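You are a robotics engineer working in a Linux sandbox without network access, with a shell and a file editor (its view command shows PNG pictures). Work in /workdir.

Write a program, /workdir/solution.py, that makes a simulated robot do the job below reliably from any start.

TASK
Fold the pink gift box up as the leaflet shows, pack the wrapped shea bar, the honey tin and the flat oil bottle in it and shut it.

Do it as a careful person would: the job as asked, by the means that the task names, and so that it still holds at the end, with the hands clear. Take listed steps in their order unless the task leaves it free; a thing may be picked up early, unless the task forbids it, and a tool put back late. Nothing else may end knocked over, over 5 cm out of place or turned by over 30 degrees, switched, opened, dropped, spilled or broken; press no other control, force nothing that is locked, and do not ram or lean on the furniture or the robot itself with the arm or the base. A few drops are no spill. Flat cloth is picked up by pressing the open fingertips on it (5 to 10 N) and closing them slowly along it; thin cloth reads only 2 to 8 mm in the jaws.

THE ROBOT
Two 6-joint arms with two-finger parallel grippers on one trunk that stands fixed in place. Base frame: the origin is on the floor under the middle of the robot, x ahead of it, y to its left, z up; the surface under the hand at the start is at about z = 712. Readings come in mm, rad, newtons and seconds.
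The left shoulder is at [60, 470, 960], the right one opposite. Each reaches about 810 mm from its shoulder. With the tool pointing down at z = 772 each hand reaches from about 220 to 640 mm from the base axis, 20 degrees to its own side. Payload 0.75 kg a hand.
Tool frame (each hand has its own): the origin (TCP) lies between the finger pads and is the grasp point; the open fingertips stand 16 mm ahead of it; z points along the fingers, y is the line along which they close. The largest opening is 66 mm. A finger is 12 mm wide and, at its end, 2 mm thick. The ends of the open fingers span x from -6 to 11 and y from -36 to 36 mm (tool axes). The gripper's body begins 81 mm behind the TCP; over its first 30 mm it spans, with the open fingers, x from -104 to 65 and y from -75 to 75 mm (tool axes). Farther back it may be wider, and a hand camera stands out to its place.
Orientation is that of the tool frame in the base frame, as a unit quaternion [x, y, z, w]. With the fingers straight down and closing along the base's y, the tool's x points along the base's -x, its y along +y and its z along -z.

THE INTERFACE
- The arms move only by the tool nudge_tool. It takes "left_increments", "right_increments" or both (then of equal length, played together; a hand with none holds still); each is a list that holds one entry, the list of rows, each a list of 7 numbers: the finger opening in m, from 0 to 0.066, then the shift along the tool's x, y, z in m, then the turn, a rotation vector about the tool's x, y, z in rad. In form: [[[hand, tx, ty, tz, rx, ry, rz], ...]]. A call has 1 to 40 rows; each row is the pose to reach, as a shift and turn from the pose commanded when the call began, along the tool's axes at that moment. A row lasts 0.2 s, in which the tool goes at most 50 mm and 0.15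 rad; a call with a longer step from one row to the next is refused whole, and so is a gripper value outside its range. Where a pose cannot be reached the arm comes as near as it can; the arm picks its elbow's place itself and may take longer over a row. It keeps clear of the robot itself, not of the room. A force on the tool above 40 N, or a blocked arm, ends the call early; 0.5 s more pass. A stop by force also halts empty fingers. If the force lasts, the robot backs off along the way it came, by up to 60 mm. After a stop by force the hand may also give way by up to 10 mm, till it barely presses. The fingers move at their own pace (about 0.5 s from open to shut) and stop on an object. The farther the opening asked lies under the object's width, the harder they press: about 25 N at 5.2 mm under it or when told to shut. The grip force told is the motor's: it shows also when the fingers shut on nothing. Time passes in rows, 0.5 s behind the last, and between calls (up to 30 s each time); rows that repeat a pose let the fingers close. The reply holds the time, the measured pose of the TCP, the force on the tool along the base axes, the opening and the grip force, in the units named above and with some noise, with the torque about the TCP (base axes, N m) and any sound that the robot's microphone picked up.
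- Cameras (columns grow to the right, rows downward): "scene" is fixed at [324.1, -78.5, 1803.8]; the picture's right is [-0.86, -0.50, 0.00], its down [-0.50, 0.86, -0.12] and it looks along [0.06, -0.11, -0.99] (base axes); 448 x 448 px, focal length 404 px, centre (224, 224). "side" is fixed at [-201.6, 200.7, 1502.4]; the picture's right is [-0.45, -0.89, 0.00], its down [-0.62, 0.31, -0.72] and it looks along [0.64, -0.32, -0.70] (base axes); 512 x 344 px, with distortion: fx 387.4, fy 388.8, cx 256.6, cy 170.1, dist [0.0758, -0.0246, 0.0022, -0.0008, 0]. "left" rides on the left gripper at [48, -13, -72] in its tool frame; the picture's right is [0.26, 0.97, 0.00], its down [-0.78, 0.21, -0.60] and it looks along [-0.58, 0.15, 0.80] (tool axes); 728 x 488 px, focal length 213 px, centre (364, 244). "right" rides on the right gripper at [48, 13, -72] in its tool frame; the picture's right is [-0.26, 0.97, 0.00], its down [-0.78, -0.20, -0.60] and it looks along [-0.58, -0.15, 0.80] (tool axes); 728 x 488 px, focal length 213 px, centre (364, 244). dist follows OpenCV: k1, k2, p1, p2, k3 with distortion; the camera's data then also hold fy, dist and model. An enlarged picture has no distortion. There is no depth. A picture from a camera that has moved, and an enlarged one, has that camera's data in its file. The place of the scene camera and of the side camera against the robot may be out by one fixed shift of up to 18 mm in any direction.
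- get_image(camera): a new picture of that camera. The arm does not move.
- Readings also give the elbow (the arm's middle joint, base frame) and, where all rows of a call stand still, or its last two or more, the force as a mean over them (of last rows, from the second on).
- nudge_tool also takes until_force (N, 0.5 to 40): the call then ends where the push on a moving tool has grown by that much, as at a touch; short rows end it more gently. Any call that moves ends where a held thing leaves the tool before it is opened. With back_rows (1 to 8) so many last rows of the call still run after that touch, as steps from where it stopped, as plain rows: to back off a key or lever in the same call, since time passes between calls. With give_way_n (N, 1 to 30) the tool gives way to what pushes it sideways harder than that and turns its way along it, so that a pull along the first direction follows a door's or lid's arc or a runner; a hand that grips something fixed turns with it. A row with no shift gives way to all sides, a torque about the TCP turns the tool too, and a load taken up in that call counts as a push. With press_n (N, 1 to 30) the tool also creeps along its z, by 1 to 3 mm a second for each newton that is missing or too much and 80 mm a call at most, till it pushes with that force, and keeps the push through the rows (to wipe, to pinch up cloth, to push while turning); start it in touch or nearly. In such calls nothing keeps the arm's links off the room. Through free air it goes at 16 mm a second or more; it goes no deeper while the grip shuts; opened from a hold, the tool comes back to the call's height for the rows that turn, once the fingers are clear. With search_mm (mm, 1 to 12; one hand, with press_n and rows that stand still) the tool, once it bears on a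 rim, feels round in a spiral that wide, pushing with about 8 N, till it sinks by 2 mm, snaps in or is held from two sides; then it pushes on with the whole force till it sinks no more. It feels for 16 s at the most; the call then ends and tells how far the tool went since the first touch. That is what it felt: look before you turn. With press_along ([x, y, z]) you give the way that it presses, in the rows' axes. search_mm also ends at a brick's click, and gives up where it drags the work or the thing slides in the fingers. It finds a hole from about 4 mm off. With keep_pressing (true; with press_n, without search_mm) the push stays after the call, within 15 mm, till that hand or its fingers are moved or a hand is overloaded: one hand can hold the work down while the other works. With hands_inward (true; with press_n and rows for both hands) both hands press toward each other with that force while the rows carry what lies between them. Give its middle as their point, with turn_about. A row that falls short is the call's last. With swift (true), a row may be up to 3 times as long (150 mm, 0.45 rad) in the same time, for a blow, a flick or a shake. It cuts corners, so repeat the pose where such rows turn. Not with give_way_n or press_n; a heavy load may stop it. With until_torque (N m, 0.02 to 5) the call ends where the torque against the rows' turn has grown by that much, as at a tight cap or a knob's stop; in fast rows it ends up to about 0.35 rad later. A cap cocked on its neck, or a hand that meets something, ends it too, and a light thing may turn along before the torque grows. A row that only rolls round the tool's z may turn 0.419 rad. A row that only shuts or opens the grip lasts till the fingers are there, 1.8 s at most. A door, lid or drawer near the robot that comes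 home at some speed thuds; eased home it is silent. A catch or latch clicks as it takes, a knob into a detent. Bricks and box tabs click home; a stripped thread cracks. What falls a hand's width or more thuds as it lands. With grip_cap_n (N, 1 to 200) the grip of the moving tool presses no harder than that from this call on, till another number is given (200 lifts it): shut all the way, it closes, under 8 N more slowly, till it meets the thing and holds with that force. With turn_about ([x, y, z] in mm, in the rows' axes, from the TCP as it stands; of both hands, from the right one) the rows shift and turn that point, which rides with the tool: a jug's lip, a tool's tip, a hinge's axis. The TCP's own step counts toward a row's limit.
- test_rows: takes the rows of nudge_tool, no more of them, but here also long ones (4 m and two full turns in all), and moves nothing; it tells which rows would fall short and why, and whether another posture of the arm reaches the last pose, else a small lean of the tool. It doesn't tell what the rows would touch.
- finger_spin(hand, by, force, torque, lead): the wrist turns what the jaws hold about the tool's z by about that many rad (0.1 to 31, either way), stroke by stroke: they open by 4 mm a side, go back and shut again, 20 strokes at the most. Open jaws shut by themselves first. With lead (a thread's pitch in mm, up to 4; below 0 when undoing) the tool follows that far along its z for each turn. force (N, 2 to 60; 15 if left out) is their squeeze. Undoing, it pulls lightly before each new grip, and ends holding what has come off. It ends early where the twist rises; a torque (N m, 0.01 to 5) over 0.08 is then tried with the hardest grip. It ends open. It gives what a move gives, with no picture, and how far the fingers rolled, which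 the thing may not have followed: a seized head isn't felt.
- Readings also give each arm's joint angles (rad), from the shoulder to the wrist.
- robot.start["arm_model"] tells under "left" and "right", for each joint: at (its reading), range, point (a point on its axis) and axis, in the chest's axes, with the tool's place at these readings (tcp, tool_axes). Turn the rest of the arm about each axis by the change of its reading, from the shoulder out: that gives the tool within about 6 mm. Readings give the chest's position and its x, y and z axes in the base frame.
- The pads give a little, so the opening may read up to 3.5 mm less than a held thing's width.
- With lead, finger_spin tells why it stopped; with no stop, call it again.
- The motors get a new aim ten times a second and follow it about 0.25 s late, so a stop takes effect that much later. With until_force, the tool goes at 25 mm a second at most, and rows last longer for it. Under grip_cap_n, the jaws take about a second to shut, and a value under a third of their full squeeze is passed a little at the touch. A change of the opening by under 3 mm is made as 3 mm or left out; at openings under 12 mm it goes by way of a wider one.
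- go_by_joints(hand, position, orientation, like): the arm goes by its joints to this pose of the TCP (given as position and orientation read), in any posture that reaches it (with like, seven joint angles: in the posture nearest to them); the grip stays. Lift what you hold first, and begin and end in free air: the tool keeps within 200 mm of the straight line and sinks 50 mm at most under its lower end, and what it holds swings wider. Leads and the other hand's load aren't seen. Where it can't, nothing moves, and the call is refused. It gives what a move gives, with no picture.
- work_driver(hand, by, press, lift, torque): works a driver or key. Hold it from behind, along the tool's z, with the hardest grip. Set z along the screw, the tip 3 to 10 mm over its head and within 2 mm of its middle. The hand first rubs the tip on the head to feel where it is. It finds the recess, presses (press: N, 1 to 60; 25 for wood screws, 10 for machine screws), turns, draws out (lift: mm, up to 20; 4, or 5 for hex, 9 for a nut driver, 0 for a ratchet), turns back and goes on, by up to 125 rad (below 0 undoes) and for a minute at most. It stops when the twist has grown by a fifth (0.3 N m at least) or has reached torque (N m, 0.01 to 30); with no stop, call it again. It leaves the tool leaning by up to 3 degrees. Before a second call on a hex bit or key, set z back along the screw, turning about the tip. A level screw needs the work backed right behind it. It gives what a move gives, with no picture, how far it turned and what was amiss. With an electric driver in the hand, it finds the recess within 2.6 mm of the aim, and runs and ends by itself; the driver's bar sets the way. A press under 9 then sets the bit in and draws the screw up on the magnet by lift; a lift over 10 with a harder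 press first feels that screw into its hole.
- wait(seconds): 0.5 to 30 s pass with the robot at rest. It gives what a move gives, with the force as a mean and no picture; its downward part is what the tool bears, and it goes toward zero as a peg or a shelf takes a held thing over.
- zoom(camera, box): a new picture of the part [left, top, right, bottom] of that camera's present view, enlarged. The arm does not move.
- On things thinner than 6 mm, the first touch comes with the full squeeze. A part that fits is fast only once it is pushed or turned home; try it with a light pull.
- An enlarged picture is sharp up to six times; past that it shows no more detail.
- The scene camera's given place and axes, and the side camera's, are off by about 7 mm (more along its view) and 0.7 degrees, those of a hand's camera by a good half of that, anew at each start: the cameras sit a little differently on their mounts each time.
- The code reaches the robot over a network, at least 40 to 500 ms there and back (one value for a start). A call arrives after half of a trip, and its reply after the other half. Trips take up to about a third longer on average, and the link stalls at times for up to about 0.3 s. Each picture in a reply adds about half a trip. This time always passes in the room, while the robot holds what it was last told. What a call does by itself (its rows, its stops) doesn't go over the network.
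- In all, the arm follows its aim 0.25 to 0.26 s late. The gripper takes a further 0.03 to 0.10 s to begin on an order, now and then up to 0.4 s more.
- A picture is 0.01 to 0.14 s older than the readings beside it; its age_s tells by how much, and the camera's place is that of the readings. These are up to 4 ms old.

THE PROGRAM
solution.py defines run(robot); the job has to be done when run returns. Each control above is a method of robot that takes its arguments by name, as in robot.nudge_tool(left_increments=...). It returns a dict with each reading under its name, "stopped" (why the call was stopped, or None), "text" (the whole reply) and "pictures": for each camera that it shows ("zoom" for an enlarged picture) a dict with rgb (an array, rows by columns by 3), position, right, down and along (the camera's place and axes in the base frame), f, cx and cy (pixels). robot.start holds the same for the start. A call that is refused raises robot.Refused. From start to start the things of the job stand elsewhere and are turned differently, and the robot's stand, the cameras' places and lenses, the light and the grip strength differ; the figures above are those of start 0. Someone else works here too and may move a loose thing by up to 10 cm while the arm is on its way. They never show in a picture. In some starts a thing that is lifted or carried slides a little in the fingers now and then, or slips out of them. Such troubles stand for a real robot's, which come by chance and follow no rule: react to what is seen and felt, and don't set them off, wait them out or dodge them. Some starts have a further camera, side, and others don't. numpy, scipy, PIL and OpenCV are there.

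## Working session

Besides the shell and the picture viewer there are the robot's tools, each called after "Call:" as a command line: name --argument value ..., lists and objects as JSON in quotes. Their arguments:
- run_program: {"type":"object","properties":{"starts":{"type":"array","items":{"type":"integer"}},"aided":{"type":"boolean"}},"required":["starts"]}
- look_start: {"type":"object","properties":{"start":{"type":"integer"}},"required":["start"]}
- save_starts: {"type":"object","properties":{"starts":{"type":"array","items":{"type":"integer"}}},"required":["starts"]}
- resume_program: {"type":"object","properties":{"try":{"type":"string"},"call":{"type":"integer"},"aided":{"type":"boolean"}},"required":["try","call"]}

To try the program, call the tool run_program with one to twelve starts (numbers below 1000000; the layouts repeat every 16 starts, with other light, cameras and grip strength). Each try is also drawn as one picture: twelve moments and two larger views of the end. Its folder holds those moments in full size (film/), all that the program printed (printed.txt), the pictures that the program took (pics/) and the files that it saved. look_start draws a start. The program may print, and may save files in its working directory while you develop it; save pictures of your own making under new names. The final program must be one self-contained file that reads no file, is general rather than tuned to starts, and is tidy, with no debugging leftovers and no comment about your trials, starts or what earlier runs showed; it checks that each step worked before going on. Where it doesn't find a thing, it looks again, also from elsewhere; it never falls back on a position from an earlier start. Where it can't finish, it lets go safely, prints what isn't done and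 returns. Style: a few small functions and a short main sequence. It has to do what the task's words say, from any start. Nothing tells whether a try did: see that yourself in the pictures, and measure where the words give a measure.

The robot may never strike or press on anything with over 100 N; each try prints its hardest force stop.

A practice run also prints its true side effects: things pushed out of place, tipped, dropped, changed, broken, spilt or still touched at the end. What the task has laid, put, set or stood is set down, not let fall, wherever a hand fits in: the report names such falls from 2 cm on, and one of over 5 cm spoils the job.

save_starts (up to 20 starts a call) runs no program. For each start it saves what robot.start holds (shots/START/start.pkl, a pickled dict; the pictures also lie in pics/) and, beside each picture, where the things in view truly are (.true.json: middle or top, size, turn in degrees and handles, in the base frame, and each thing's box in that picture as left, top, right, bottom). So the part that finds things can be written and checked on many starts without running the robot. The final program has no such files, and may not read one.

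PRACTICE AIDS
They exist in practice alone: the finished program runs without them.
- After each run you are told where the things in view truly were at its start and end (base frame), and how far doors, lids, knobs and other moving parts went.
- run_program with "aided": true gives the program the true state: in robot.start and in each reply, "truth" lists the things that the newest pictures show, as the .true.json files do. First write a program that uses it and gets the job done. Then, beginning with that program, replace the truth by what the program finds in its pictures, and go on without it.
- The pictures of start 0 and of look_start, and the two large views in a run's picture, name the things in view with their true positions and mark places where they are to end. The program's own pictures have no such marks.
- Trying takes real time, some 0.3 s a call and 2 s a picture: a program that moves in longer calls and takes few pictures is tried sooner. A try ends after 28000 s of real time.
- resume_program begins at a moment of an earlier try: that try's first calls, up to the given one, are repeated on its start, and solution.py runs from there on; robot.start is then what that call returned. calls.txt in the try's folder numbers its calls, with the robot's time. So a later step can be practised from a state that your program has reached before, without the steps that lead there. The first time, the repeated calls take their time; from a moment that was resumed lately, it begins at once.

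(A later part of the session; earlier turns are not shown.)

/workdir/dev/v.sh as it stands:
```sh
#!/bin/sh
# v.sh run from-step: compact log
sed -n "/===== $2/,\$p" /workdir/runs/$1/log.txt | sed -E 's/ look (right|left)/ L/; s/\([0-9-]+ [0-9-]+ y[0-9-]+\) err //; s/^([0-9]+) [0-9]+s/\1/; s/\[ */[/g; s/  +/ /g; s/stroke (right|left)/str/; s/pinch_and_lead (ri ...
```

Call:
run_program --starts '[0,11,3,9,12,6]' --aided true

```text
start 0: the program ran to its end; ended at 411 s after 195 calls; force stops 0; side effects: none; picture: runs/064_start0/film.png
truly, at the start (base frame, mm): pink gift box middle [268.0, -178.0, 713.0], turned -177.0 degrees; wrapped shea bar middle [585.0, -80.0, 722.0], turned 46.0 degrees; pink gift box inside top [268.0, -179.0, 715.0], turned -177.0 degrees; honey tin middle [344.0, 89.0, 722.0], turned 95.0 degrees; flat oil bottle middle [454.0, 18.0, 721.0], turned 121.0 degrees; pink gift box left front ear middle [374.0, -75.0, 713.0], turned to -0.0 degrees (shut 90.0, open 0.0); pink gift box left back ear middle [383.0, -268.0, 713.0], turned to 0.0 degrees (shut 90.0, open 0.0); blue dish middle [346.0, 220.0, 719.0], turned 0.0 degrees; pink gift box left side middle [379.0, -172.0, 713.0], turned to 0.0 degrees (shut 90.0, open 0.0); pink gift box inner wall middle [261.0, -28.0, 713.0], turned to 0.0 degrees (shut 90.0, open 0.0); pink gift box left lid wing middle [377.0, -362.0, 713.0], turned to 0.0 degrees (shut 90.0, open 0.0); pink gift box wall top middle [262.0, -55.0, 713.0], turned to -0.0 degrees (shut 90.0, open 0.0); pink gift box front wall middle [264.0, -82.0, 713.0], turned to -0.0 degrees (shut 90.0, open 0.0); pink gift box back wall middle [273.0, -273.0, 713.0], turned to -0.0 degrees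 (shut 90.0, open 0.0); pink gift box lid middle [277.0, -364.0, 713.0], turned to -0.0 degrees (shut 90.0, open 0.0); white bowl middle [406.0, 350.0, 744.0], turned 0.0 degrees
truly, at the end (base frame, mm): pink gift box middle [195.0, -191.0, 713.0], turned -179.0 degrees; wrapped shea bar middle [585.0, -80.0, 722.0], turned 46.0 degrees; pink gift box inside top [195.0, -193.0, 715.0], turned -179.0 degrees; honey tin middle [501.0, 178.0, 722.0], turned -125.0 degrees; flat oil bottle middle [601.0, -161.0, 721.0], turned 150.0 degrees; beeswax candle middle [246.0, 335.0, 732.0], turned 0.0 degrees; red candle cup middle [246.0, 415.0, 727.0], turned 0.0 degrees; pink gift box left lid wing middle [300.0, -378.0, 714.0], turned to 0.3 degrees (shut 90.0, open 0.0); pink gift box lid middle [199.0, -377.0, 713.0], turned to -0.0 degrees (shut 90.0, open 0.0); pink gift box left back ear middle [300.0, -284.0, 731.0], turned to 0.0 degrees (shut 90.0, open 0.0); pink gift box lid flap middle [201.0, -463.0, 713.0], turned to 0.0 degrees (shut 90.0, open 0.0); white bowl middle [406.0, 350.0, 744.0], turned 0.0 degrees; pink gift box back wall middle [197.0, -287.0, 713.0], turned to 0.0 degrees (shut 90.0, open 0.0); warmer base middle [396.0, 540.0, 722.0], turned -90.0 degrees; pink gift box left side middle [298.0, -189.0, 731.0], turned to 46.1 degrees (shut 90.0, open 0.0); blue dish middle [346.0, 220.0, 719.0], turned 0.0 degrees
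truly, parts that move: pink gift box left front ear turns from 90 (shut) to 0 (open) degrees: -0 at the start, -0 to -0 on the way, 0 at the end; pink gift box left back ear turns from 90 (shut) to 0 (open) degrees: 0 at the start, 0 to 0.1 on the way, 0 at the end; pink gift box left side turns from 90 (shut) to 0 (open) degrees: 0 at the start, 0 to 84.4 on the way, 46.1 at the end; pink gift box inner wall turns from 90 (shut) to 0 (open) degrees: 0 at the start, 0 to 0 on the way, 0 at the end; pink gift box left lid wing turns from 90 (shut) to 0 (open) degrees: 0 at the start, 0 to 0.3 on the way, 0.3 at the end; pink gift box wall top turns from 90 (shut) to 0 (open) degrees: -0 at the start, -0 to -0 on the way, -0 at the end; pink gift box front wall turns from 90 (shut) to 0 (open) degrees: -0 at the start, -0 to 0.3 on the way, 0.1 at the end; pink gift box back wall turns from 90 (shut) to 0 (open) degrees: -0 at the start, -0 to 0.1 on the way, 0 at the end

start 11: the program ran to its end; ended at 1444 s after 613 calls; force stops 1, the hardest at 44 N; side effects: none; picture: runs/064_start11/film.png
truly, at the start (base frame, mm): pink gift box middle [337.0, -211.0, 713.0], turned -33.0 degrees; wrapped shea bar middle [250.0, 22.0, 722.0], turned 174.0 degrees; pink gift box inside top [338.0, -210.0, 715.0], turned -33.0 degrees; honey tin middle [364.0, 112.0, 722.0], turned 56.0 degrees; flat oil bottle middle [506.0, 66.0, 721.0], turned 43.0 degrees; pink gift box back wall middle [389.0, -131.0, 713.0], turned to -0.0 degrees (shut 90.0, open 0.0); pink gift box right back ear middle [482.0, -191.0, 713.0], turned to 0.0 degrees (shut 90.0, open 0.0); pink gift box right side middle [430.0, -271.0, 713.0], turned to 0.0 degrees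 (shut 90.0, open 0.0); pink gift box left back ear middle [296.0, -71.0, 713.0], turned to 0.0 degrees (shut 90.0, open 0.0); pink gift box left side middle [244.0, -151.0, 713.0], turned to 0.0 degrees (shut 90.0, open 0.0); pink gift box lid middle [438.0, -55.0, 713.0], turned to 0.0 degrees (shut 90.0, open 0.0); pink gift box front wall middle [285.0, -291.0, 713.0], turned to -0.0 degrees (shut 90.0, open 0.0); blue dish middle [346.0, 220.0, 719.0], turned 0.0 degrees; pink gift box right lid wing middle [524.0, -107.0, 713.0], turned to 0.0 degrees (shut 90.0, open 0.0); pink gift box left lid wing middle [356.0, 2.0, 713.0], turned to 0.0 degrees (shut 90.0, open 0.0); pink gift box wall top middle [270.0, -314.0, 713.0], turned to -0.0 degrees (shut 90.0, open 0.0)
truly, at the end (base frame, mm): pink gift box middle [366.0, 10.0, 713.0], turned -175.0 degrees; wrapped shea bar middle [507.0, 259.0, 722.0], turned -116.0 degrees; pink gift box inside top [367.0, 9.0, 715.0], turned -175.0 degrees; honey tin middle [506.0, 180.0, 722.0], turned -166.0 degrees; flat oil bottle middle [569.0, 119.0, 721.0], turned 55.0 degrees; beeswax candle middle [246.0, 335.0, 732.0], turned 0.0 degrees; red candle cup middle [246.0, 415.0, 727.0], turned 0.0 degrees; white bowl middle [406.0, 350.0, 744.0], turned 0.0 degrees; copper spoon middle [246.0, 558.0, 720.0], turned 90.0 degrees; warmer base middle [396.0, 540.0, 722.0], turned -90.0 degrees; pink gift box lid flap middle [390.0, -261.0, 714.0], turned to 0.1 degrees (shut 90.0, open 0.0); blue dish middle [346.0, 220.0, 719.0], turned 0.0 degrees; pink gift box right lid wing middle [283.0, -187.0, 714.0], turned to 0.2 degrees (shut 90.0, open 0.0); pink gift box lid middle [383.0, -175.0, 714.0], turned to -0.0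 degrees (shut 90.0, open 0.0); pink gift box wall top middle [357.0, 122.0, 744.0], turned to 35.5 degrees (shut 90.0, open 0.0); pink gift box inner wall middle [358.0, 106.0, 762.0], turned to 70.2 degrees (shut 90.0, open 0.0)
truly, parts that move: pink gift box back wall turns from 90 (shut) to 0 (open) degrees: -0 at the start, -0.9 to 1.1 on the way, 0 at the end; pink gift box right back ear turns from 90 (shut) to 0 (open) degrees: 0 at the start, -12.6 to 110 on the way, 60.6 at the end; pink gift box right side turns from 90 (shut) to 0 (open) degrees: 0 at the start, 0 to 140.6 on the way, 75.5 at the end; pink gift box left back ear turns from 90 (shut) to 0 (open) degrees: 0 at the start, -6.9 to 110.1 on the way, 56.9 at the end; pink gift box left side turns from 90 (shut) to 0 (open) degrees: 0 at the start, 0 to 139.5 on the way, 70.6 at the end; pink gift box lid turns from 90 (shut) to 0 (open) degrees: 0 at the start, -0.3 to 0.3 on the way, -0 at the end; pink gift box front wall turns from 90 (shut) to 0 (open) degrees: -0 at the start, -3.8 to 92.6 on the way, 34 at the end; pink gift box right lid wing turns from 90 (shut) to 0 (open) degrees: 0 at the start, 0 to 0.2 on the way, 0.2 at the end

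start 3: the program ran to its end; ended at 1450 s after 570 calls; force stops 0; side effects: none; picture: runs/064_start3/film.png
truly, at the start (base frame, mm): pink gift box middle [354.0, -92.0, 713.0], turned 180.0 degrees; wrapped shea bar middle [573.0, 36.0, 722.0], turned 21.0 degrees; pink gift box inside top [354.0, -93.0, 715.0], turned 180.0 degrees; honey tin middle [335.0, 146.0, 722.0], turned -177.0 degrees; flat oil bottle middle [488.0, 104.0, 721.0], turned 157.0 degrees; blue dish middle [346.0, 270.0, 719.0], turned 0.0 degrees; white bowl middle [406.0, 400.0, 744.0], turned 0.0 degrees; beeswax candle middle [246.0, 385.0, 732.0], turned 0.0 degrees; pink gift box inner wall middle [355.0, 59.0, 713.0], turned to 0.0 degrees (shut 90.0, open 0.0); pink gift box back wall middle [354.0, -187.0, 713.0], turned to -0.0 degrees (shut 90.0, open 0.0); pink gift box wall top middle [355.0, 32.0, 713.0], turned to -0.0 degrees (shut 90.0, open 0.0); pink gift box right side middle [243.0, -91.0, 713.0], turned to 0.0 degrees (shut 90.0, open 0.0); pink gift box front wall middle [355.0, 4.0, 713.0], turned to -0.0 degrees (shut 90.0, open 0.0); pink gift box right back ear middle [243.0, -186.0, 713.0], turned to 0.0 degrees (shut 90.0, open 0.0); pink gift box left side middle [465.0, -92.0, 713.0], turned to 0.0 degrees (shut 90.0, open 0.0); pink gift box right front ear middle [244.0, 6.0, 713.0], turned to -0.0 degrees (shut 90.0, open 0.0)
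truly, at the end (base frame, mm): pink gift box middle [331.0, 46.0, 714.0], turned -170.0 degrees; wrapped shea bar middle [573.0, 36.0, 722.0], turned 21.0 degrees; pink gift box inside top [331.0, 44.0, 715.0], turned -170.0 degrees; honey tin middle [494.0, 204.0, 722.0], turned -129.0 degrees; flat oil bottle middle [568.0, 242.0, 721.0], turned -83.0 degrees; beeswax candle middle [246.0, 385.0, 732.0], turned 0.0 degrees; red candle cup middle [246.0, 465.0, 727.0], turned 0.0 degrees; white bowl middle [406.0, 400.0, 744.0], turned 0.0 degrees; blue dish middle [346.0, 270.0, 719.0], turned 0.0 degrees; pink gift box inner wall middle [312.0, 147.0, 763.0], turned to 63.4 degrees (shut 90.0, open 0.0); copper spoon middle [246.0, 608.0, 720.0], turned 90.0 degrees; pink gift box lid flap middle [380.0, -222.0, 714.0], turned to 0.1 degrees (shut 90.0, open 0.0); pink gift box wall top middle [310.0, 159.0, 741.0], turned to 30.6 degrees (shut 90.0, open 0.0); warmer base middle [396.0, 590.0, 722.0], turned -90.0 degrees; leaflet middle [483.0, -609.0, 845.0], turned -171.0 degrees; pink gift box right lid wing middle [266.0, -158.0, 714.0], turned to 0.4 degrees (shut 90.0, open 0.0)
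truly, parts that move: pink gift box inner wall turns from 90 (shut) to 0 (open) degrees: 0 at the start, 0 to 124.8 on the way, 63.4 at the end; pink gift box back wall turns from 90 (shut) to 0 (open) degrees: -0 at the start, -0.9 to 0.4 on the way, -0.1 at the end; pink gift box wall top turns from 90 (shut) to 0 (open) degrees: -0 at the start, -0.3 to 63.9 on the way, 30.6 at the end; pink gift box right side turns from 90 (shut) to 0 (open) degrees: 0 at the start, 0 to 139.4 on the way, 77.1 at the end; pink gift box front wall turns from 90 (shut) to 0 (open) degrees: -0 at the start, -0.2 to 90.6 on the way, 30.5 at the end; pink gift box right back ear turns from 90 (shut) to 0 (open) degrees: 0 at the start, -10.1 to 109.8 on the way, 71.4 at the end; pink gift box left side turns from 90 (shut) to 0 (open) degrees: 0 at the start, 0 to 139.7 on the way, 73.4 at the end; pink gift box right front ear turns from 90 (shut) to 0 (open) degrees: -0 at the start, -10.1 to 109.8 on the way, 72 at the end

start 9: the program ran to its end; ended at 1335 s after 581 calls; force stops 0; side effects: none; picture: runs/064_start9/film.png
truly, at the start (base frame, mm): pink gift box middle [328.0, -71.0, 713.0], turned 154.0 degrees; wrapped shea bar middle [330.0, 143.0, 722.0], turned -8.0 degrees; pink gift box inside top [327.0, -72.0, 715.0], turned 154.0 degrees; honey tin middle [547.0, -70.0, 722.0], turned -81.0 degrees; flat oil bottle middle [590.0, 99.0, 721.0], turned -30.0 degrees; pink gift box back wall middle [286.0, -157.0, 713.0], turned to -0.0 degrees (shut 90.0, open 0.0); blue dish middle [346.0, 220.0, 719.0], turned 0.0 degrees; pink gift box left back ear middle [386.0, -205.0, 713.0], turned to 0.0 degrees (shut 90.0, open 0.0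); pink gift box left side middle [428.0, -119.0, 713.0], turned to 0.0 degrees (shut 90.0, open 0.0); pink gift box lid middle [247.0, -239.0, 713.0], turned to 0.0 degrees (shut 90.0, open 0.0); pink gift box inner wall middle [393.0, 64.0, 713.0], turned to 0.0 degrees (shut 90.0, open 0.0); pink gift box right back ear middle [187.0, -109.0, 713.0], turned to 0.0 degrees (shut 90.0, open 0.0); white bowl middle [406.0, 350.0, 744.0], turned 0.0 degrees; pink gift box right side middle [228.0, -23.0, 713.0], turned to 0.0 degrees (shut 90.0, open 0.0); pink gift box front wall middle [370.0, 15.0, 713.0], turned to -0.0 degrees (shut 90.0, open 0.0); pink gift box left lid wing middle [336.0, -285.0, 713.0], turned to 0.0 degrees (shut 90.0, open 0.0)
truly, at the end (base frame, mm): pink gift box middle [352.0, 56.0, 714.0], turned -173.0 degrees; wrapped shea bar middle [494.0, 182.0, 722.0], turned 117.0 degrees; pink gift box inside top [352.0, 54.0, 715.0], turned -173.0 degrees; honey tin middle [593.0, -134.0, 722.0], turned -89.0 degrees; flat oil bottle middle [590.0, 99.0, 721.0], turned -30.0 degrees; beeswax candle middle [246.0, 335.0, 732.0], turned 0.0 degrees; red candle cup middle [246.0, 415.0, 727.0], turned 0.0 degrees; white bowl middle [406.0, 350.0, 744.0], turned 0.0 degrees; copper spoon middle [246.0, 558.0, 720.0], turned 90.0 degrees; warmer base middle [396.0, 540.0, 722.0], turned -90.0 degrees; blue dish middle [346.0, 220.0, 719.0], turned 0.0 degrees; pink gift box inner wall middle [340.0, 154.0, 759.0], turned to 70.3 degrees (shut 90.0, open 0.0); pink gift box wall top middle [338.0, 170.0, 741.0], turned to 37.8 degrees (shut 90.0, open 0.0); pink gift box lid flap middle [385.0, -214.0, 714.0], turned to 0.2 degrees (shut 90.0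, open 0.0); pink gift box right front ear middle [272.0, 122.0, 747.0], turned to 76.4 degrees (shut 90.0, open 0.0); pink gift box right lid wing middle [275.0, -144.0, 714.0], turned to 1.3 degrees (shut 90.0, open 0.0)
truly, parts that move: pink gift box back wall turns from 90 (shut) to 0 (open) degrees: -0 at the start, -0.9 to 0.3 on the way, 0 at the end; pink gift box left back ear turns from 90 (shut) to 0 (open) degrees: 0 at the start, -6.4 to 109.8 on the way, 71.9 at the end; pink gift box left side turns from 90 (shut) to 0 (open) degrees: 0 at the start, 0 to 137.7 on the way, 75.8 at the end; pink gift box lid turns from 90 (shut) to 0 (open) degrees: 0 at the start, -0.3 to 0.8 on the way, -0.1 at the end; pink gift box inner wall turns from 90 (shut) to 0 (open) degrees: 0 at the start, 0 to 126.5 on the way, 70.3 at the end; pink gift box right back ear turns from 90 (shut) to 0 (open) degrees: 0 at the start, -7.8 to 109.6 on the way, 71.2 at the end; pink gift box right side turns from 90 (shut) to 0 (open) degrees: 0 at the start, 0 to 138.3 on the way, 64.8 at the end; pink gift box front wall turns from 90 (shut) to 0 (open) degrees: -0 at the start, -0.2 to 92.4 on the way, 29.6 at the end

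start 12: the program ran to its end; ended at 1380 s after 567 calls; force stops 1, the hardest at 41 N; side effects: none; picture: runs/064_start12/film.png
truly, at the start (base frame, mm): pink gift box middle [285.0, -49.0, 713.0], turned 142.0 degrees; wrapped shea bar middle [629.0, 103.0, 722.0], turned 57.0 degrees; pink gift box inside top [284.0, -51.0, 715.0], turned 142.0 degrees; honey tin middle [326.0, 203.0, 722.0], turned -168.0 degrees; flat oil bottle middle [518.0, 197.0, 721.0], turned -112.0 degrees; pink gift box left side middle [372.0, -118.0, 713.0], turned to -0.0 degrees (shut 90.0, open 0.0); pink gift box left back ear middle [313.0, -193.0, 713.0], turned to 0.0 degrees (shut 90.0, open 0.0); pink gift box left front ear middle [433.0, -41.0, 713.0], turned to -0.0 degrees (shut 90.0, open 0.0); pink gift box back wall middle [226.0, -124.0, 713.0], turned to -0.0 degrees (shut 90.0, open 0.0); pink gift box front wall middle [345.0, 26.0, 713.0], turned to -0.0 degrees (shut 90.0, open 0.0); pink gift box wall top middle [362.0, 47.0, 713.0], turned to -0.0 degrees (shut 90.0, open 0.0); blue dish middle [346.0, 320.0, 719.0], turned 0.0 degrees; pink gift box inner wall middle [379.0, 68.0, 713.0], turned to -0.0 degrees (shut 90.0, open 0.0); pink gift box right front ear middle [259.0, 96.0, 713.0], turned to -0.0 degrees (shut 90.0, open 0.0); pink gift box left lid wing middle [247.0, -260.0, 713.0], turned to 0.0 degrees (shut 90.0, open 0.0); pink gift box right side middle [199.0, 19.0, 713.0], turned to 0.0 degrees (shut 90.0, open 0.0)
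truly, at the end (base frame, mm): pink gift box middle [352.0, 35.0, 714.0], turned -169.0 degrees; wrapped shea bar middle [629.0, 103.0, 722.0], turned 57.0 degrees; pink gift box inside top [352.0, 33.0, 715.0], turned -169.0 degrees; honey tin middle [264.0, 222.0, 722.0], turned 157.0 degrees; flat oil bottle middle [518.0, 197.0, 721.0], turned -112.0 degrees; beeswax candle middle [246.0, 435.0, 732.0], turned 0.0 degrees; red candle cup middle [246.0, 515.0, 727.0], turned 0.0 degrees; white bowl middle [406.0, 450.0, 744.0], turned 0.0 degrees; blue dish middle [346.0, 320.0, 719.0], turned 0.0 degrees; pink gift box lid flap middle [404.0, -232.0, 714.0], turned to 0.2 degrees (shut 90.0, open 0.0); pink gift box right lid wing middle [290.0, -170.0, 714.0], turned to 1.3 degrees (shut 90.0, open 0.0); pink gift box inner wall middle [333.0, 130.0, 760.0], turned to 69.8 degrees (shut 90.0, open 0.0); pink gift box wall top middle [330.0, 147.0, 741.0], turned to 38.1 degrees (shut 90.0, open 0.0); leaflet middle [560.0, -543.0, 845.0], turned -164.0 degrees; warmer base middle [396.0, 640.0, 722.0], turned -90.0 degrees; copper spoon middle [246.0, 658.0, 720.0], turned 90.0 degrees
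truly, parts that move: pink gift box left side turns from 90 (shut) to 0 (open) degrees: -0 at the start, -0 to 137.3 on the way, 70.9 at the end; pink gift box left back ear turns from 90 (shut) to 0 (open) degrees: 0 at the start, -5.8 to 110 on the way, 57 at the end; pink gift box left front ear turns from 90 (shut) to 0 (open) degrees: -0 at the start, -5.8 to 109.1 on the way, 71.6 at the end; pink gift box back wall turns from 90 (shut) to 0 (open) degrees: -0 at the start, -0.3 to 0.2 on the way, -0 at the end; pink gift box front wall turns from 90 (shut) to 0 (open) degrees: -0 at the start, -0.5 to 91.4 on the way, 30.9 at the end; pink gift box wall top turns from 90 (shut) to 0 (open) degrees: -0 at the start, -0.3 to 69 on the way, 38.1 at the end; pink gift box inner wall turns from 90 (shut) to 0 (open) degrees: -0 at the start, -0 to 124.2 on the way, 69.8 at the end; pink gift box right front ear turns from 90 (shut) to 0 (open) degrees: -0 at the start, -12.4 to 109.4 on the way, 72 at the end

start 6: the program ran to its end; ended at 2017 s after 733 calls; force stops 2, the hardest at 49 N; side effects: none; picture: runs/064_start6/film.png
truly, at the start (base frame, mm): pink gift box middle [352.0, -36.0, 713.0], turned 141.0 degrees; wrapped shea bar middle [418.0, 197.0, 722.0], turned -70.0 degrees; pink gift box inside top [351.0, -37.0, 715.0], turned 141.0 degrees; honey tin middle [323.0, 207.0, 722.0], turned 21.0 degrees; flat oil bottle middle [604.0, 98.0, 721.0], turned 26.0 degrees; pink gift box back wall middle [292.0, -111.0, 713.0], turned to -0.0 degrees (shut 90.0, open 0.0); pink gift box left back ear middle [379.0, -179.0, 713.0], turned to 0.0 degrees (shut 90.0, open 0.0); pink gift box left side middle [439.0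, -105.0, 713.0], turned to -0.0 degrees (shut 90.0, open 0.0); pink gift box lid middle [236.0, -181.0, 713.0], turned to -0.0 degrees (shut 90.0, open 0.0); pink gift box left lid wing middle [312.0, -246.0, 713.0], turned to 0.0 degrees (shut 90.0, open 0.0); pink gift box right back ear middle [207.0, -41.0, 713.0], turned to 0.0 degrees (shut 90.0, open 0.0); pink gift box right side middle [266.0, 33.0, 713.0], turned to 0.0 degrees (shut 90.0, open 0.0); pink gift box right lid wing middle [156.0, -121.0, 713.0], turned to 0.0 degrees (shut 90.0, open 0.0); pink gift box front wall middle [412.0, 39.0, 713.0], turned to -0.0 degrees (shut 90.0, open 0.0); blue dish middle [396.0, 320.0, 719.0], turned 0.0 degrees; pink gift box left front ear middle [499.0, -29.0, 713.0], turned to -0.0 degrees (shut 90.0, open 0.0)
truly, at the end (base frame, mm): pink gift box middle [355.0, -4.0, 714.0], turned 177.0 degrees; wrapped shea bar middle [434.0, 239.0, 722.0], turned 59.0 degrees; pink gift box inside top [355.0, -6.0, 715.0], turned 177.0 degrees; honey tin middle [323.0, 207.0, 722.0], turned 21.0 degrees; flat oil bottle middle [604.0, 98.0, 721.0], turned 26.0 degrees; beeswax candle middle [296.0, 435.0, 732.0], turned 0.0 degrees; pink gift box lid flap middle [342.0, -250.0, 774.0], turned to 70.0 degrees (shut 90.0, open 0.0); red candle cup middle [296.0, 515.0, 727.0], turned 0.0 degrees; blue dish middle [396.0, 320.0, 719.0], turned 0.0 degrees; pink gift box right lid wing middle [264.0, -180.0, 752.0], turned to 91.3 degrees (shut 90.0, open 0.0); white bowl middle [456.0, 450.0, 744.0], turned 0.0 degrees; pink gift box lid middle [346.0, -187.0, 734.0], turned to 18.8 degrees (shut 90.0, open 0.0); leaflet middle [527.0, -548.0, 845.0], turned -164.0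 degrees; pink gift box left lid wing middle [428.0, -188.0, 752.0], turned to 88.2 degrees (shut 90.0, open 0.0); copper spoon middle [296.0, 658.0, 720.0], turned 90.0 degrees; warmer base middle [446.0, 640.0, 722.0], turned -90.0 degrees
truly, parts that move: pink gift box back wall turns from 90 (shut) to 0 (open) degrees: -0 at the start, -1.6 to 11 on the way, -1 at the end; pink gift box left back ear turns from 90 (shut) to 0 (open) degrees: 0 at the start, -7.9 to 110 on the way, 72.6 at the end; pink gift box left side turns from 90 (shut) to 0 (open) degrees: -0 at the start, -0 to 138.4 on the way, 88.8 at the end; pink gift box lid turns from 90 (shut) to 0 (open) degrees: -0 at the start, -0.4 to 29.9 on the way, 18.8 at the end; pink gift box left lid wing turns from 90 (shut) to 0 (open) degrees: 0 at the start, 0 to 157.9 on the way, 88.2 at the end; pink gift box right back ear turns from 90 (shut) to 0 (open) degrees: 0 at the start, -14.1 to 109.3 on the way, 71.7 at the end; pink gift box right side turns from 90 (shut) to 0 (open) degrees: 0 at the start, 0 to 141.3 on the way, 88.8 at the end; pink gift box right lid wing turns from 90 (shut) to 0 (open) degrees: 0 at the start, 0 to 166.1 on the way, 91.3 at the end
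```

```bash
cd /workdir && dev/v.sh 064_start0 0 150; dev/v.sh 064_start3 4 150
```

```text
===== 0 calibrate call 0 0s real 0s (268 -178 713 y-177 t0)
===== 1 clear_the_way call 33 93s real 34s (268 -178 713 y-177 t0)
33 find_items tin s0.89 [344 89 722][-1 0] t0 bottle s0.81 [454 18 721][-1 0] t0 bar s0.85 [585 -80 722][0 -1] t0; 34 take left tin tin s0.84 [344 89 722][-2 2] t0 w49.5; 39 set_down left tin tin s0.84 [501 178 722] t0 w57.6; 47 find_items tin s0.88 [501 178 722][1 0] t0 bottle s0.81 [454 18 721][0 -1] t0 bar s0.86 [585 -80 722][1 -1] t0; 49 take right bottle bottle s0.76 [454 20 721][-1 -1] t0 w35.4; 54 set_down right bottle bottle s0.76 [601 -161 721] t0 w43.2; 63 find_items tin s0.88 [501 178 722][2 -1] t0 bottle s0.67 [601 -161 721][0 -2] t0 bar s0.88 [585 -80 722][1 -2] t0; 
===== 2 fetch_blank call 66 170s real 69s (268 -178 713 y-177 t0)
66 L RS LS [-1.3 0.5] -0.2 RS=-2/-0 LS=-1/0; 72 L LS [-2. 0.6] -0.3 LS=-1/0; 76 str LS 0 ; 85 L LS [-1.3 0.9] -0.2 LS=6/7; 89 str LS 6 ; 98 L LS [-0.9 1.7] 0.0 LS=17/18; 102 str LS 17 ; 111 L LS [0.5 1.6] 0.5 LS=29/26; 115 str LS 29 ; 125 L LS [1. 0.8] -0.5 LS=39/36; 
 TEXT 135 ["right hand out of reach, approached as far as the arm can: row 11 (row 11: the arm would meet the robot's body; short by 5.0 mm and 0.035 
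129 str LS 39 RAISED Stopped('a pose was out of reach') (230 -175 713 y-180 t0) LS=84
Trouble bringing the blank within reach a pose was out of reach
 TEXT 139 ["right hand out of reach, approached as far as the arm can: row 2 (row 2: the arm would meet the robot's body; short by 6.0 mm and 0.0 rad)
 TEXT 143 ["right hand out of reach, approached as far as the arm can: row 2 (row 2: the arm would meet the robot's body; short by 7.0 mm and 0.0 rad)
 TEXT 147 ["right hand out of reach, approached as far as the arm can: row 2 (row 2: the arm would meet the robot's body; short by 6.0 mm and 0.0 rad)
150 L RS LS [1.5 1.7] -0.3 RS=123/0 LS=48/46; 156 L LS [1.6 1.1] -0.1 RS=122/0 LS=48/46; 
 TEXT 165 ["right hand out of reach, approached as far as the arm can: row 1 (row 1: the arm would meet the robot's body; short by 6.0 mm and 0.0 rad)
160 crease right LS 48 RAISED Stopped('a pose was out of reach') (205 -186 713 y-179 t0) LS=50
Trouble bringing the blank within reach a pose was out of reach
 TEXT 168 ["right hand out of reach, approached as far as the arm can: row 1 (row 1: the arm would meet the robot's body; short by 7.0 mm and 0.0 rad)
 TEXT 171 ["right hand out of reach, approached as far as the arm can: row 1 (row 1: the arm would meet the robot's body; short by 6.0 mm and 0.0 rad)
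 TEXT 175 ["right hand out of reach, approached as far as the arm can: row 2 (row 2: the arm would meet the robot's body; short by 7.0 mm and 0.0 rad)
 TEXT 179 ["right hand out of reach, approached as far as the arm can: row 1 (row 1: the arm would meet the robot's body; short by 23.0 mm and 0.0 rad
178 L RS LS RAISED Stopped('a pose was out of reach') (196 -191 713 y-179 t0) LS=46
Trouble bringing the blank within reach a pose was out of reach
 TEXT 182 ["right hand out of reach, approached as far as the arm can: row 1 (row 1: the arm would meet the robot's body; short by 6.0 mm and 0.0 rad)
 TEXT 185 ["right hand out of reach, approached as far as the arm can: row 1 (row 1: the arm would meet the robot's body; short by 6.0 mm and 0.0 rad)
GAVE UP; 
===== end call 195 410s real 172s (195 -191 713 y-179 t0) LS=46

===== 4 fold_ears call 244 638s real 306s (373 -97 714 y-180 t0) LS=81 RS=81 LFE=-1 RFE=-1 LBE=-1 RBE=-1
248 L [7.6 -2.7] 0.1; 250 pinch 66 56 ; 256 L [7.6 -2. ] 0.1; 259 L [6.7 -1.2] -0.1; 261 hold left -150 ; 266 L RBE [8. -1.8] -0.2 RBE=0/-1; 270 pinch 40 18 ; 278 L RBE [8.6 -2.3] -0.1 RBE=72/72; 282 L LBE [7.9 -1.3] 0.5 LBE=0/-0; 287 pinch 40 18 ; 294 L LBE [8.3 -1.4] -0.7 LBE=72/73; 302 L [7.2 -0.6] -0.6; 304 hold right 190 ; 309 L RFE [7.2 -1.3] -0.5 RFE=0/-1; 313 pinch 40 18 ; 320 L RFE [6.9 -1.3] 0.4 RFE=75/72; 324 L LFE [7.5 -1.2] 0.0 LFE=-0/-0; 330 pinch 40 18 ; 337 L LFE [7.1 -1.3] 0.2 LFE=74/72; 
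===== 5 lock_front call 341 948s real 468s (355 -19 714 y-180 t0) LS=80 RS=81 LFE=72 RFE=72 LBE=73 RBE=72
341 L IW [7. -1.2] 0.3 IW=-1/0; 345 str IW 0 ; 354 L IW [7. -1.2] 0.2 IW=3/4; 358 str IW 2 ; 367 L IW [7.3 -1.4] 0.2 IW=6/9; 371 str IW 6 ; 380 L IW [7.5 -1.6] 0.2 IW=11/13; 384 str IW 11 ; 393 L IW [7.7 -1.9] 0.1 IW=14/17; 397 str IW 14 ; 406 L IW [8. -0.9] 0.1 IW=18/20; 410 str IW 18 ; 419 L IW [8.3 -1.3] 0.1 IW=22/25; 424 L [7.2 -3.3] 0.2; 428 hold right 35 ; 432 roll_front_in (356 -19 713 y-180 t0) LS=87 RS=87 LFE=90 RFE=90 LBE=72 RBE=72 FW=90 WT=42 IW=125; 
 TEXT 456 ["right hand out of reach, approached as far as the arm can: row 1 (row 1: the arm would meet the robot's body; short by 4.0 mm and 0.0 rad)
449 press_tabs_home RAISED Stopped('a pose was out of reach') (357 -20 714 y180 t0) LS=88 RS=88 LFE=90 RFE=90 LBE=72 RBE=72 FW=90 WT=60 IW=120
Trouble locking the front wall a pose was out of reach
466 L FW IW [8.4 -2. ] -0.7 FW=53/51 WT=1/35 IW=103/71 LFE=73/80; 470 hold right 190 ; 475 L [7.9 -1.4] -0.5 WT=1/35 IW=103/71 LFE=73/80; 480 hold right 35 ; 485 roll_front_in (332 -19 713 y-174 t0) LS=92 RS=81 LFE=91 RFE=72 LBE=72 RBE=72 FW=27 WT=30 IW=63; 
 TEXT 508 ["right hand out of reach, approached as far as the arm can: row 2 (row 2: the arm would meet the robot's body; short by 3.0 mm and 0.0 rad)
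502 press_tabs_home RAISED Stopped('a pose was out of reach') (332 -19 713 y-175 t0) LS=92 RS=81 LFE=91 RFE=72 LBE=72 RBE=72 FW=27 WT=30 IW=63
Trouble locking the front wall a pose was out of reach
518 L FW IW [8.9 -2.8] 0.1 FW=35/33 WT=1/28 IW=91/57; 522 hold right 190 ; 527 L [9.1 -12.4] 1.1 FW=40/33 WT=1/28 IW=91/57; 532 hold right 35 ; 537 roll_front_in (331 13 713 y-173 t0) LS=75 RS=77 LFE=60 RFE=72 LBE=72 RBE=72 FW=28 WT=32 IW=67; 
 TEXT 560 ["right hand out of reach, approached as far as the arm can: row 3 (row 3: the arm would meet the robot's body; short by 8.0 mm and 0.0 rad)
554 press_tabs_home RAISED Stopped('a pose was out of reach') (331 15 714 y-172 t0) LS=75 RS=77 LFE=59 RFE=72 LBE=72 RBE=71 FW=28 WT=32 IW=67
Trouble locking the front wall a pose was out of reach
GAVE UP; 
===== end call 570 1449s real 683s (331 46 714 y-170 t0) LS=73 RS=77 LFE=60 RFE=72 LBE=72 RBE=71 FW=30 WT=31 IW=63
```

```bash
cd /workdir && for s in 11 9 12 6; do echo "#### $s"; grep -E "=====|RAISED|TEXT|roll_front|press_tabs|fit " runs/064_start$s/log.txt | sed -E 's/right hand out of reach, approached as far as the arm can://; s/(LFE|RFE|LBE|RBE)=[-0-9]+ ?//g' | cut -c1-150 | head -22; done
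```

```text
#### 11
===== 0 calibrate call 0 0s real 0s (337 -211 713 y-33 t0)
===== 1 clear_the_way call 33 95s real 33s (337 -211 713 y-33 t0)
===== 2 fetch_blank call 79 197s real 80s (337 -211 713 y-33 t0)
===== 3 fold_sides call 140 336s real 136s (392 -105 714 y-179 t0) LS=61
===== 4 fold_ears call 236 579s real 281s (391 -104 714 y-180 t0) LS=81 RS=82 
===== 5 lock_front call 344 902s real 462s (371 -24 714 y180 t0) LS=80 RS=82 
448 1111s roll_front_in  (375 -22 713 y179 t0) LS=87 RS=87 FW=91 WT=54 IW=124
465 1158s press_tabs_home  (377 -26 713 y179 t0) LS=88 RS=88 FW=90 WT=62 IW=117
517 1270s roll_front_in  (379 -26 713 y178 t0) LS=92 RS=81 FW=28 WT=30 IW=61
534 1317s press_tabs_home  (379 -27 713 y178 t0) LS=92 RS=66 FW=28 WT=30 IW=61
586 roll_front_in  RAISED Stopped('stopped in row 2 (left hand): the force on the tool passed its limit at 44 N (the readings are from after the s (38
===== end call 613 1444s real 712s (366 10 713 y-175 t0) LS=71 RS=76 FW=34 WT=36 IW=70
#### 9
===== 0 calibrate call 0 0s real 0s (328 -71 713 y154 t0)
===== 1 clear_the_way call 33 92s real 33s (328 -71 713 y154 t0)
===== 2 fetch_blank call 65 156s real 63s (328 -71 713 y154 t0)
===== 3 fold_sides call 139 312s real 133s (380 -96 714 y-180 t0) LS=59 RS=1
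===== 4 fold_ears call 235 550s real 280s (379 -96 714 y-180 t0) LS=80 RS=80 
===== 5 lock_front call 332 837s real 442s (359 -23 714 y180 t0) LS=80 RS=80 
436 1040s roll_front_in  (360 -21 713 y-180 t0) LS=87 RS=87 FW=91 WT=47 IW=125
   TEXT 461 [" row 1 (row 1: the arm would meet the robot's body; short by 15.0 mm and 0.035 rad)"]
453 press_tabs_home  RAISED Stopped('a pose was out of reach') (360 -22 713 y180 t0) LS=88 RS=88 FW=90 WT=60 IW=119
488 1147s roll_front_in  (359 -15 713 y-177 t0) LS=92 RS=80 FW=22 WT=34 IW=67 RW=1
   TEXT 512 [" row 1 (row 1: the arm would meet the robot's body; short by 13.0 mm and 0.035 rad)"]
505 press_tabs_home  RAISED Stopped('a pose was out of reach') (359 -15 713 y-177 t0) LS=92 RS=80 FW=22 WT=34 IW=67 RW=1
   fit 527 False 261/311 in 0.04 ar 0.00 s 70
   fit 527 False 272/311 in 0.05 ar 0.00 s 68
547 1298s roll_front_in  (356 15 713 y-174 t0) LS=90 RS=81 FW=22 WT=54 IW=116 RW=1
   TEXT 571 [" row 1 (row 1: the arm would meet the robot's body; short by 23.0 mm and 0.052 rad)"]
564 press_tabs_home  RAISED Stopped('a pose was out of reach') (356 15 714 y-175 t0) LS=92 RS=81 FW=23 WT=55 IW=118 RW=1
===== end call 581 1334s real 681s (352 56 714 y-173 t0) LS=76 RS=65 FW=30 WT=38 IW=70 RW=1
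#### 12
===== 0 calibrate call 0 0s real 0s (285 -49 713 y142 t0)
===== 1 clear_the_way call 34 99s real 35s (285 -49 713 y142 t0)
===== 2 fetch_blank call 50 136s real 52s (285 -49 713 y142 t0)
===== 3 fold_sides call 124 287s real 119s (391 -99 714 y-180 t0) LS=62
===== 4 fold_ears call 234 584s real 293s (390 -98 714 y-180 t0) LS=80 RS=82 
===== 5 lock_front call 330 861s real 449s (370 -22 714 y-180 t0) LS=80 RS=81 
434 1087s roll_front_in  (370 -21 713 y-180 t0) LS=87 RS=87 FW=90 WT=46 IW=124
   TEXT 459 [" row 1 (row 1: the arm would meet the robot's body; short by 15.0 mm and 0.035 rad)"]
451 press_tabs_home  RAISED Stopped('a pose was out of reach') (370 -21 713 y-180 t0) LS=88 RS=88 FW=90 WT=61 IW=119
488 1222s roll_front_in  (367 -18 713 y-174 t0) LS=92 RS=81 FW=23 WT=34 IW=66 RW=1
   TEXT 512 [" row 1 (row 1: the arm would meet the robot's body; short by 21.0 mm and 0.035 rad)"]
505 press_tabs_home  RAISED Stopped('a pose was out of reach') (368 -18 713 y-175 t0) LS=92 RS=81 FW=23 WT=34 IW=65 RW=1
541 roll_front_in  RAISED Stopped('stopped in row 2 (left hand): the force on the tool passed its limit at 41 N (the readings are from after the s (36
===== end call 567 1380s real 683s (352 35 714 y-169 t0) LS=71 RS=76 FW=31 WT=38 IW=70 RW=1
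#### 6
===== 0 calibrate call 0 0s real 0s (352 -36 713 y141 t0)
===== 1 clear_the_way call 33 103s real 36s (352 -36 713 y141 t0)
===== 2 fetch_blank call 49 141s real 53s (352 -36 713 y141 t0)
===== 3 fold_sides call 112 308s real 119s (382 -101 713 y179 t0) LS=61
===== 4 fold_ears call 210 586s real 281s (380 -100 714 y179 t0) LS=81 RS=82 
===== 5 lock_front call 306 886s real 449s (361 -24 714 y180 t0) LS=81 RS=82 
384 1080s roll_front_in  (364 -23 713 y180 t0) LS=87 RS=87 FW=91 WT=48 IW=125
   TEXT 414 ['heard: click, click']
401 1120s press_tabs_home  (365 -24 713 y179 t0) LS=89 RS=89 FW=90 WT=88 IW=93
===== 6 crease_lid call 425 1139s real 577s (365 -24 714 y179 t0) LS=89 RS=89 FW=89 WT=86 IW=93
===== 7 raise_back call 607 1587s real 796s (363 -25 713 y176 t0) LS=89 RS=89 FW=89 WT=85 IW=94 FLAP=88 LW=88 RW=92
666 swing_lid  RAISED Stopped('stopped in row 25 (right hand): the force on the tool passed its limit at 40 N (the readings are from after the (357 -1
717 swing_lid  RAISED Stopped('stopped in row 26 (right hand): the force on the tool passed its limit at 49 N (the readings are from after the (355 -4
===== end call 733 2016s real 978s (355 -4 714 y177 t0) LS=89 RS=89 FW=90 WT=82 IW=98 BW=-1 LID=19 FLAP=70 LW=88 RW=91
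```

```bash
cd /workdir && awk '$1>=115 && $1<=136' runs/064_start0/log2.txt | cut -c1-150; awk '$1>=449 && $1<=457' runs/064_start3/log2.txt | cut -c1-150
```

```text
116 R 280s travel/pin [-102.6    0.8   41.1] e [ 1.1  0.8 -0.3] F [0 1 1] w 66.0 0N 
117 R 281s touch/pin [-100.7    2.2    8.2] e [ 2.9  2.2 -1.7] F [-2 -2  1] w 66.0 0N 
118 R 282s touch/pin [-101.9    1.2    5.2] e [1.8 1.2 2.3] F [-5 -4 18] w 65.1 0N 
119 R 284s pin/stroke [-98.8   1.3   5. ] e [-3.1  1.3  0.1] F [ 4  2 -1] w 66.0 0N 
120 R 285s pin/stroke [-99.3   1.1   3.7] e [-1.4  1.1  0.1] F [-3 -1 33] w 64.5 0N 
121 R 288s stroke/fold_flap [-91.    2.4  16.2] e [-3.8  2.4 -2.9] F [ 4  0 19] w 43.5 6N (238 -176 713 y179 t0) LS=70
123 R 292s release/stroke [-87.1  -3.4  21.8] e [-3.5 -3.4  2.7] F [ 0  1 -3] w 42.9 0N (229 -175 714 y-179 t0) LS=36
124 R 293s release/stroke [-92.9   1.2  29. ] e [ 0.6  1.2 -0.1] F [-1  0 -1] w 66.0 0N 
125 R 294s release/stroke [-82.2   0.5  69.1] e [-0.7  0.5 -0.7] F [ 2  2 -2] w 66.0 0N 
115 294s stroke right LS 29 
126 R 298s travel/view_of [ 48.7 -10.6 271.4] e [ 0.6 -0.1 -0.9] F [ 0  0 -2] w 0.0 14N 
128 R 301s travel/view_of [-198.5   88.8  160.4] e [-2.1  2.  -1.6] F [-6 -3  1] w 0.0 14N 
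125 301s look right LS (230 -174 y181) err [1.  0.8] -0.5 LS=39/36
130 R 307s travel/pin [-99.6   1.3  48.7] e [-0.8  1.3  0.1] F [0 0 2] w 65.7 0N 
131 R 308s touch/pin [-97.8   2.4   8. ] e [ 1.   2.4 -1.9] F [-2 -2  2] w 65.7 0N 
132 R 310s touch/pin [-98.8   1.5   5.2] e [0.1 1.5 2.3] F [-4 -5 17] w 64.8 0N 
133 R 311s pin/stroke [-93.8   1.7   4.8] e [-3.   1.7 -0.1] F [ 3  2 -2] w 65.7 0N 
134 R 312s pin/stroke [-94.1   1.6   3.5] e [-1.3  1.6 -0.1] F [ 0 -2 27] w 65.1 0N 
135 R 316s stroke/fold_flap [-83.2   1.5  15.3] e [0. 0. 0.] F [ 1  0 18] w 44.1 0N (230 -175 713 y-180 t0) LS=84
129 stroke right LS 39 RAISED Stopped('a pose was out of reach') (230 -175 713 y-180 t0) LS=84
136 L 317s let_go/attempt [ -34.5 -576.5  288.5] e [ 0.1 -0.1  0.2] F [-1  0 -1] w 65.4 0N 
449 L 1150s roll_front_in/lock_front [-52.2 -67.3  22.9] e [1.8 1.  4.9] F [-4  5 19] w 14.2 27N (356 -19 713 y-180 t0) LS=87 RS=87 WT=42 IW=125
450 R 1151s withdraw/press_tabs_home [-1.3 34.5  8.2] e [-1.3 -0.5  1.4] F [ 1  0 -1] w 11.9 0N (356 -19 713 y180 t0) LS=88 RS=88 FW=91 WT=56 IW=122
451 R 1153s withdraw/press_tabs_home [ 0.4 48.9 29.1] e [ 0.4 -2.2 -0.7] F [ 1  2 -3] w 11.9 0N WT=59 IW=120
452 R 1154s press_tabs_home/lock_front [31.6 68.7 84.4] e [ 1.6 -1.3 -0.6] F [ 2  2 -2] w 0.0 5N FW=90
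453 R 1160s travel/press_tabs_home [68.4  9.8 85.3] e [ 0.4 -0.2  0.3] F [-1 -4  0] w 0.0 6N (357 -19 713 y180 t0) WT=60
454 R 1162s press_tabs_home/lock_front [ 67.6 -63.5  68.9] e [-0.4  0.5  0.9] F [-1 -4  0] w 0.0 5N 
455 R 1163s press_tabs_home/lock_front [ 67.5 -65.1  56.8] e [-0.5 -1.1  2.8] F [-1  1  1] w 0.0 5N (357 -20 713 y180 t0)
456 R 1164s press_tabs_home/lock_front [ 67.3 -64.9  55.3] e [0. 0. 0.] F [ 1  1 13] w 0.0 5N (357 -20 714 y180 t0)
449 press_tabs_home  RAISED Stopped('a pose was out of reach') (357 -20 714 y180 t0) LS=88 RS=88 LFE=90 RFE=90 LBE=72 RBE=72 FW=90 WT=60 IW=120
457 L 1166s let_go/attempt [-49.5 -72.2  12.1] e [  3.1  -3.  -11. ] F [ 0 -1 -1] w 22.3 1N (357 -19 714 y-179 t0) WT=64 IW=109
```

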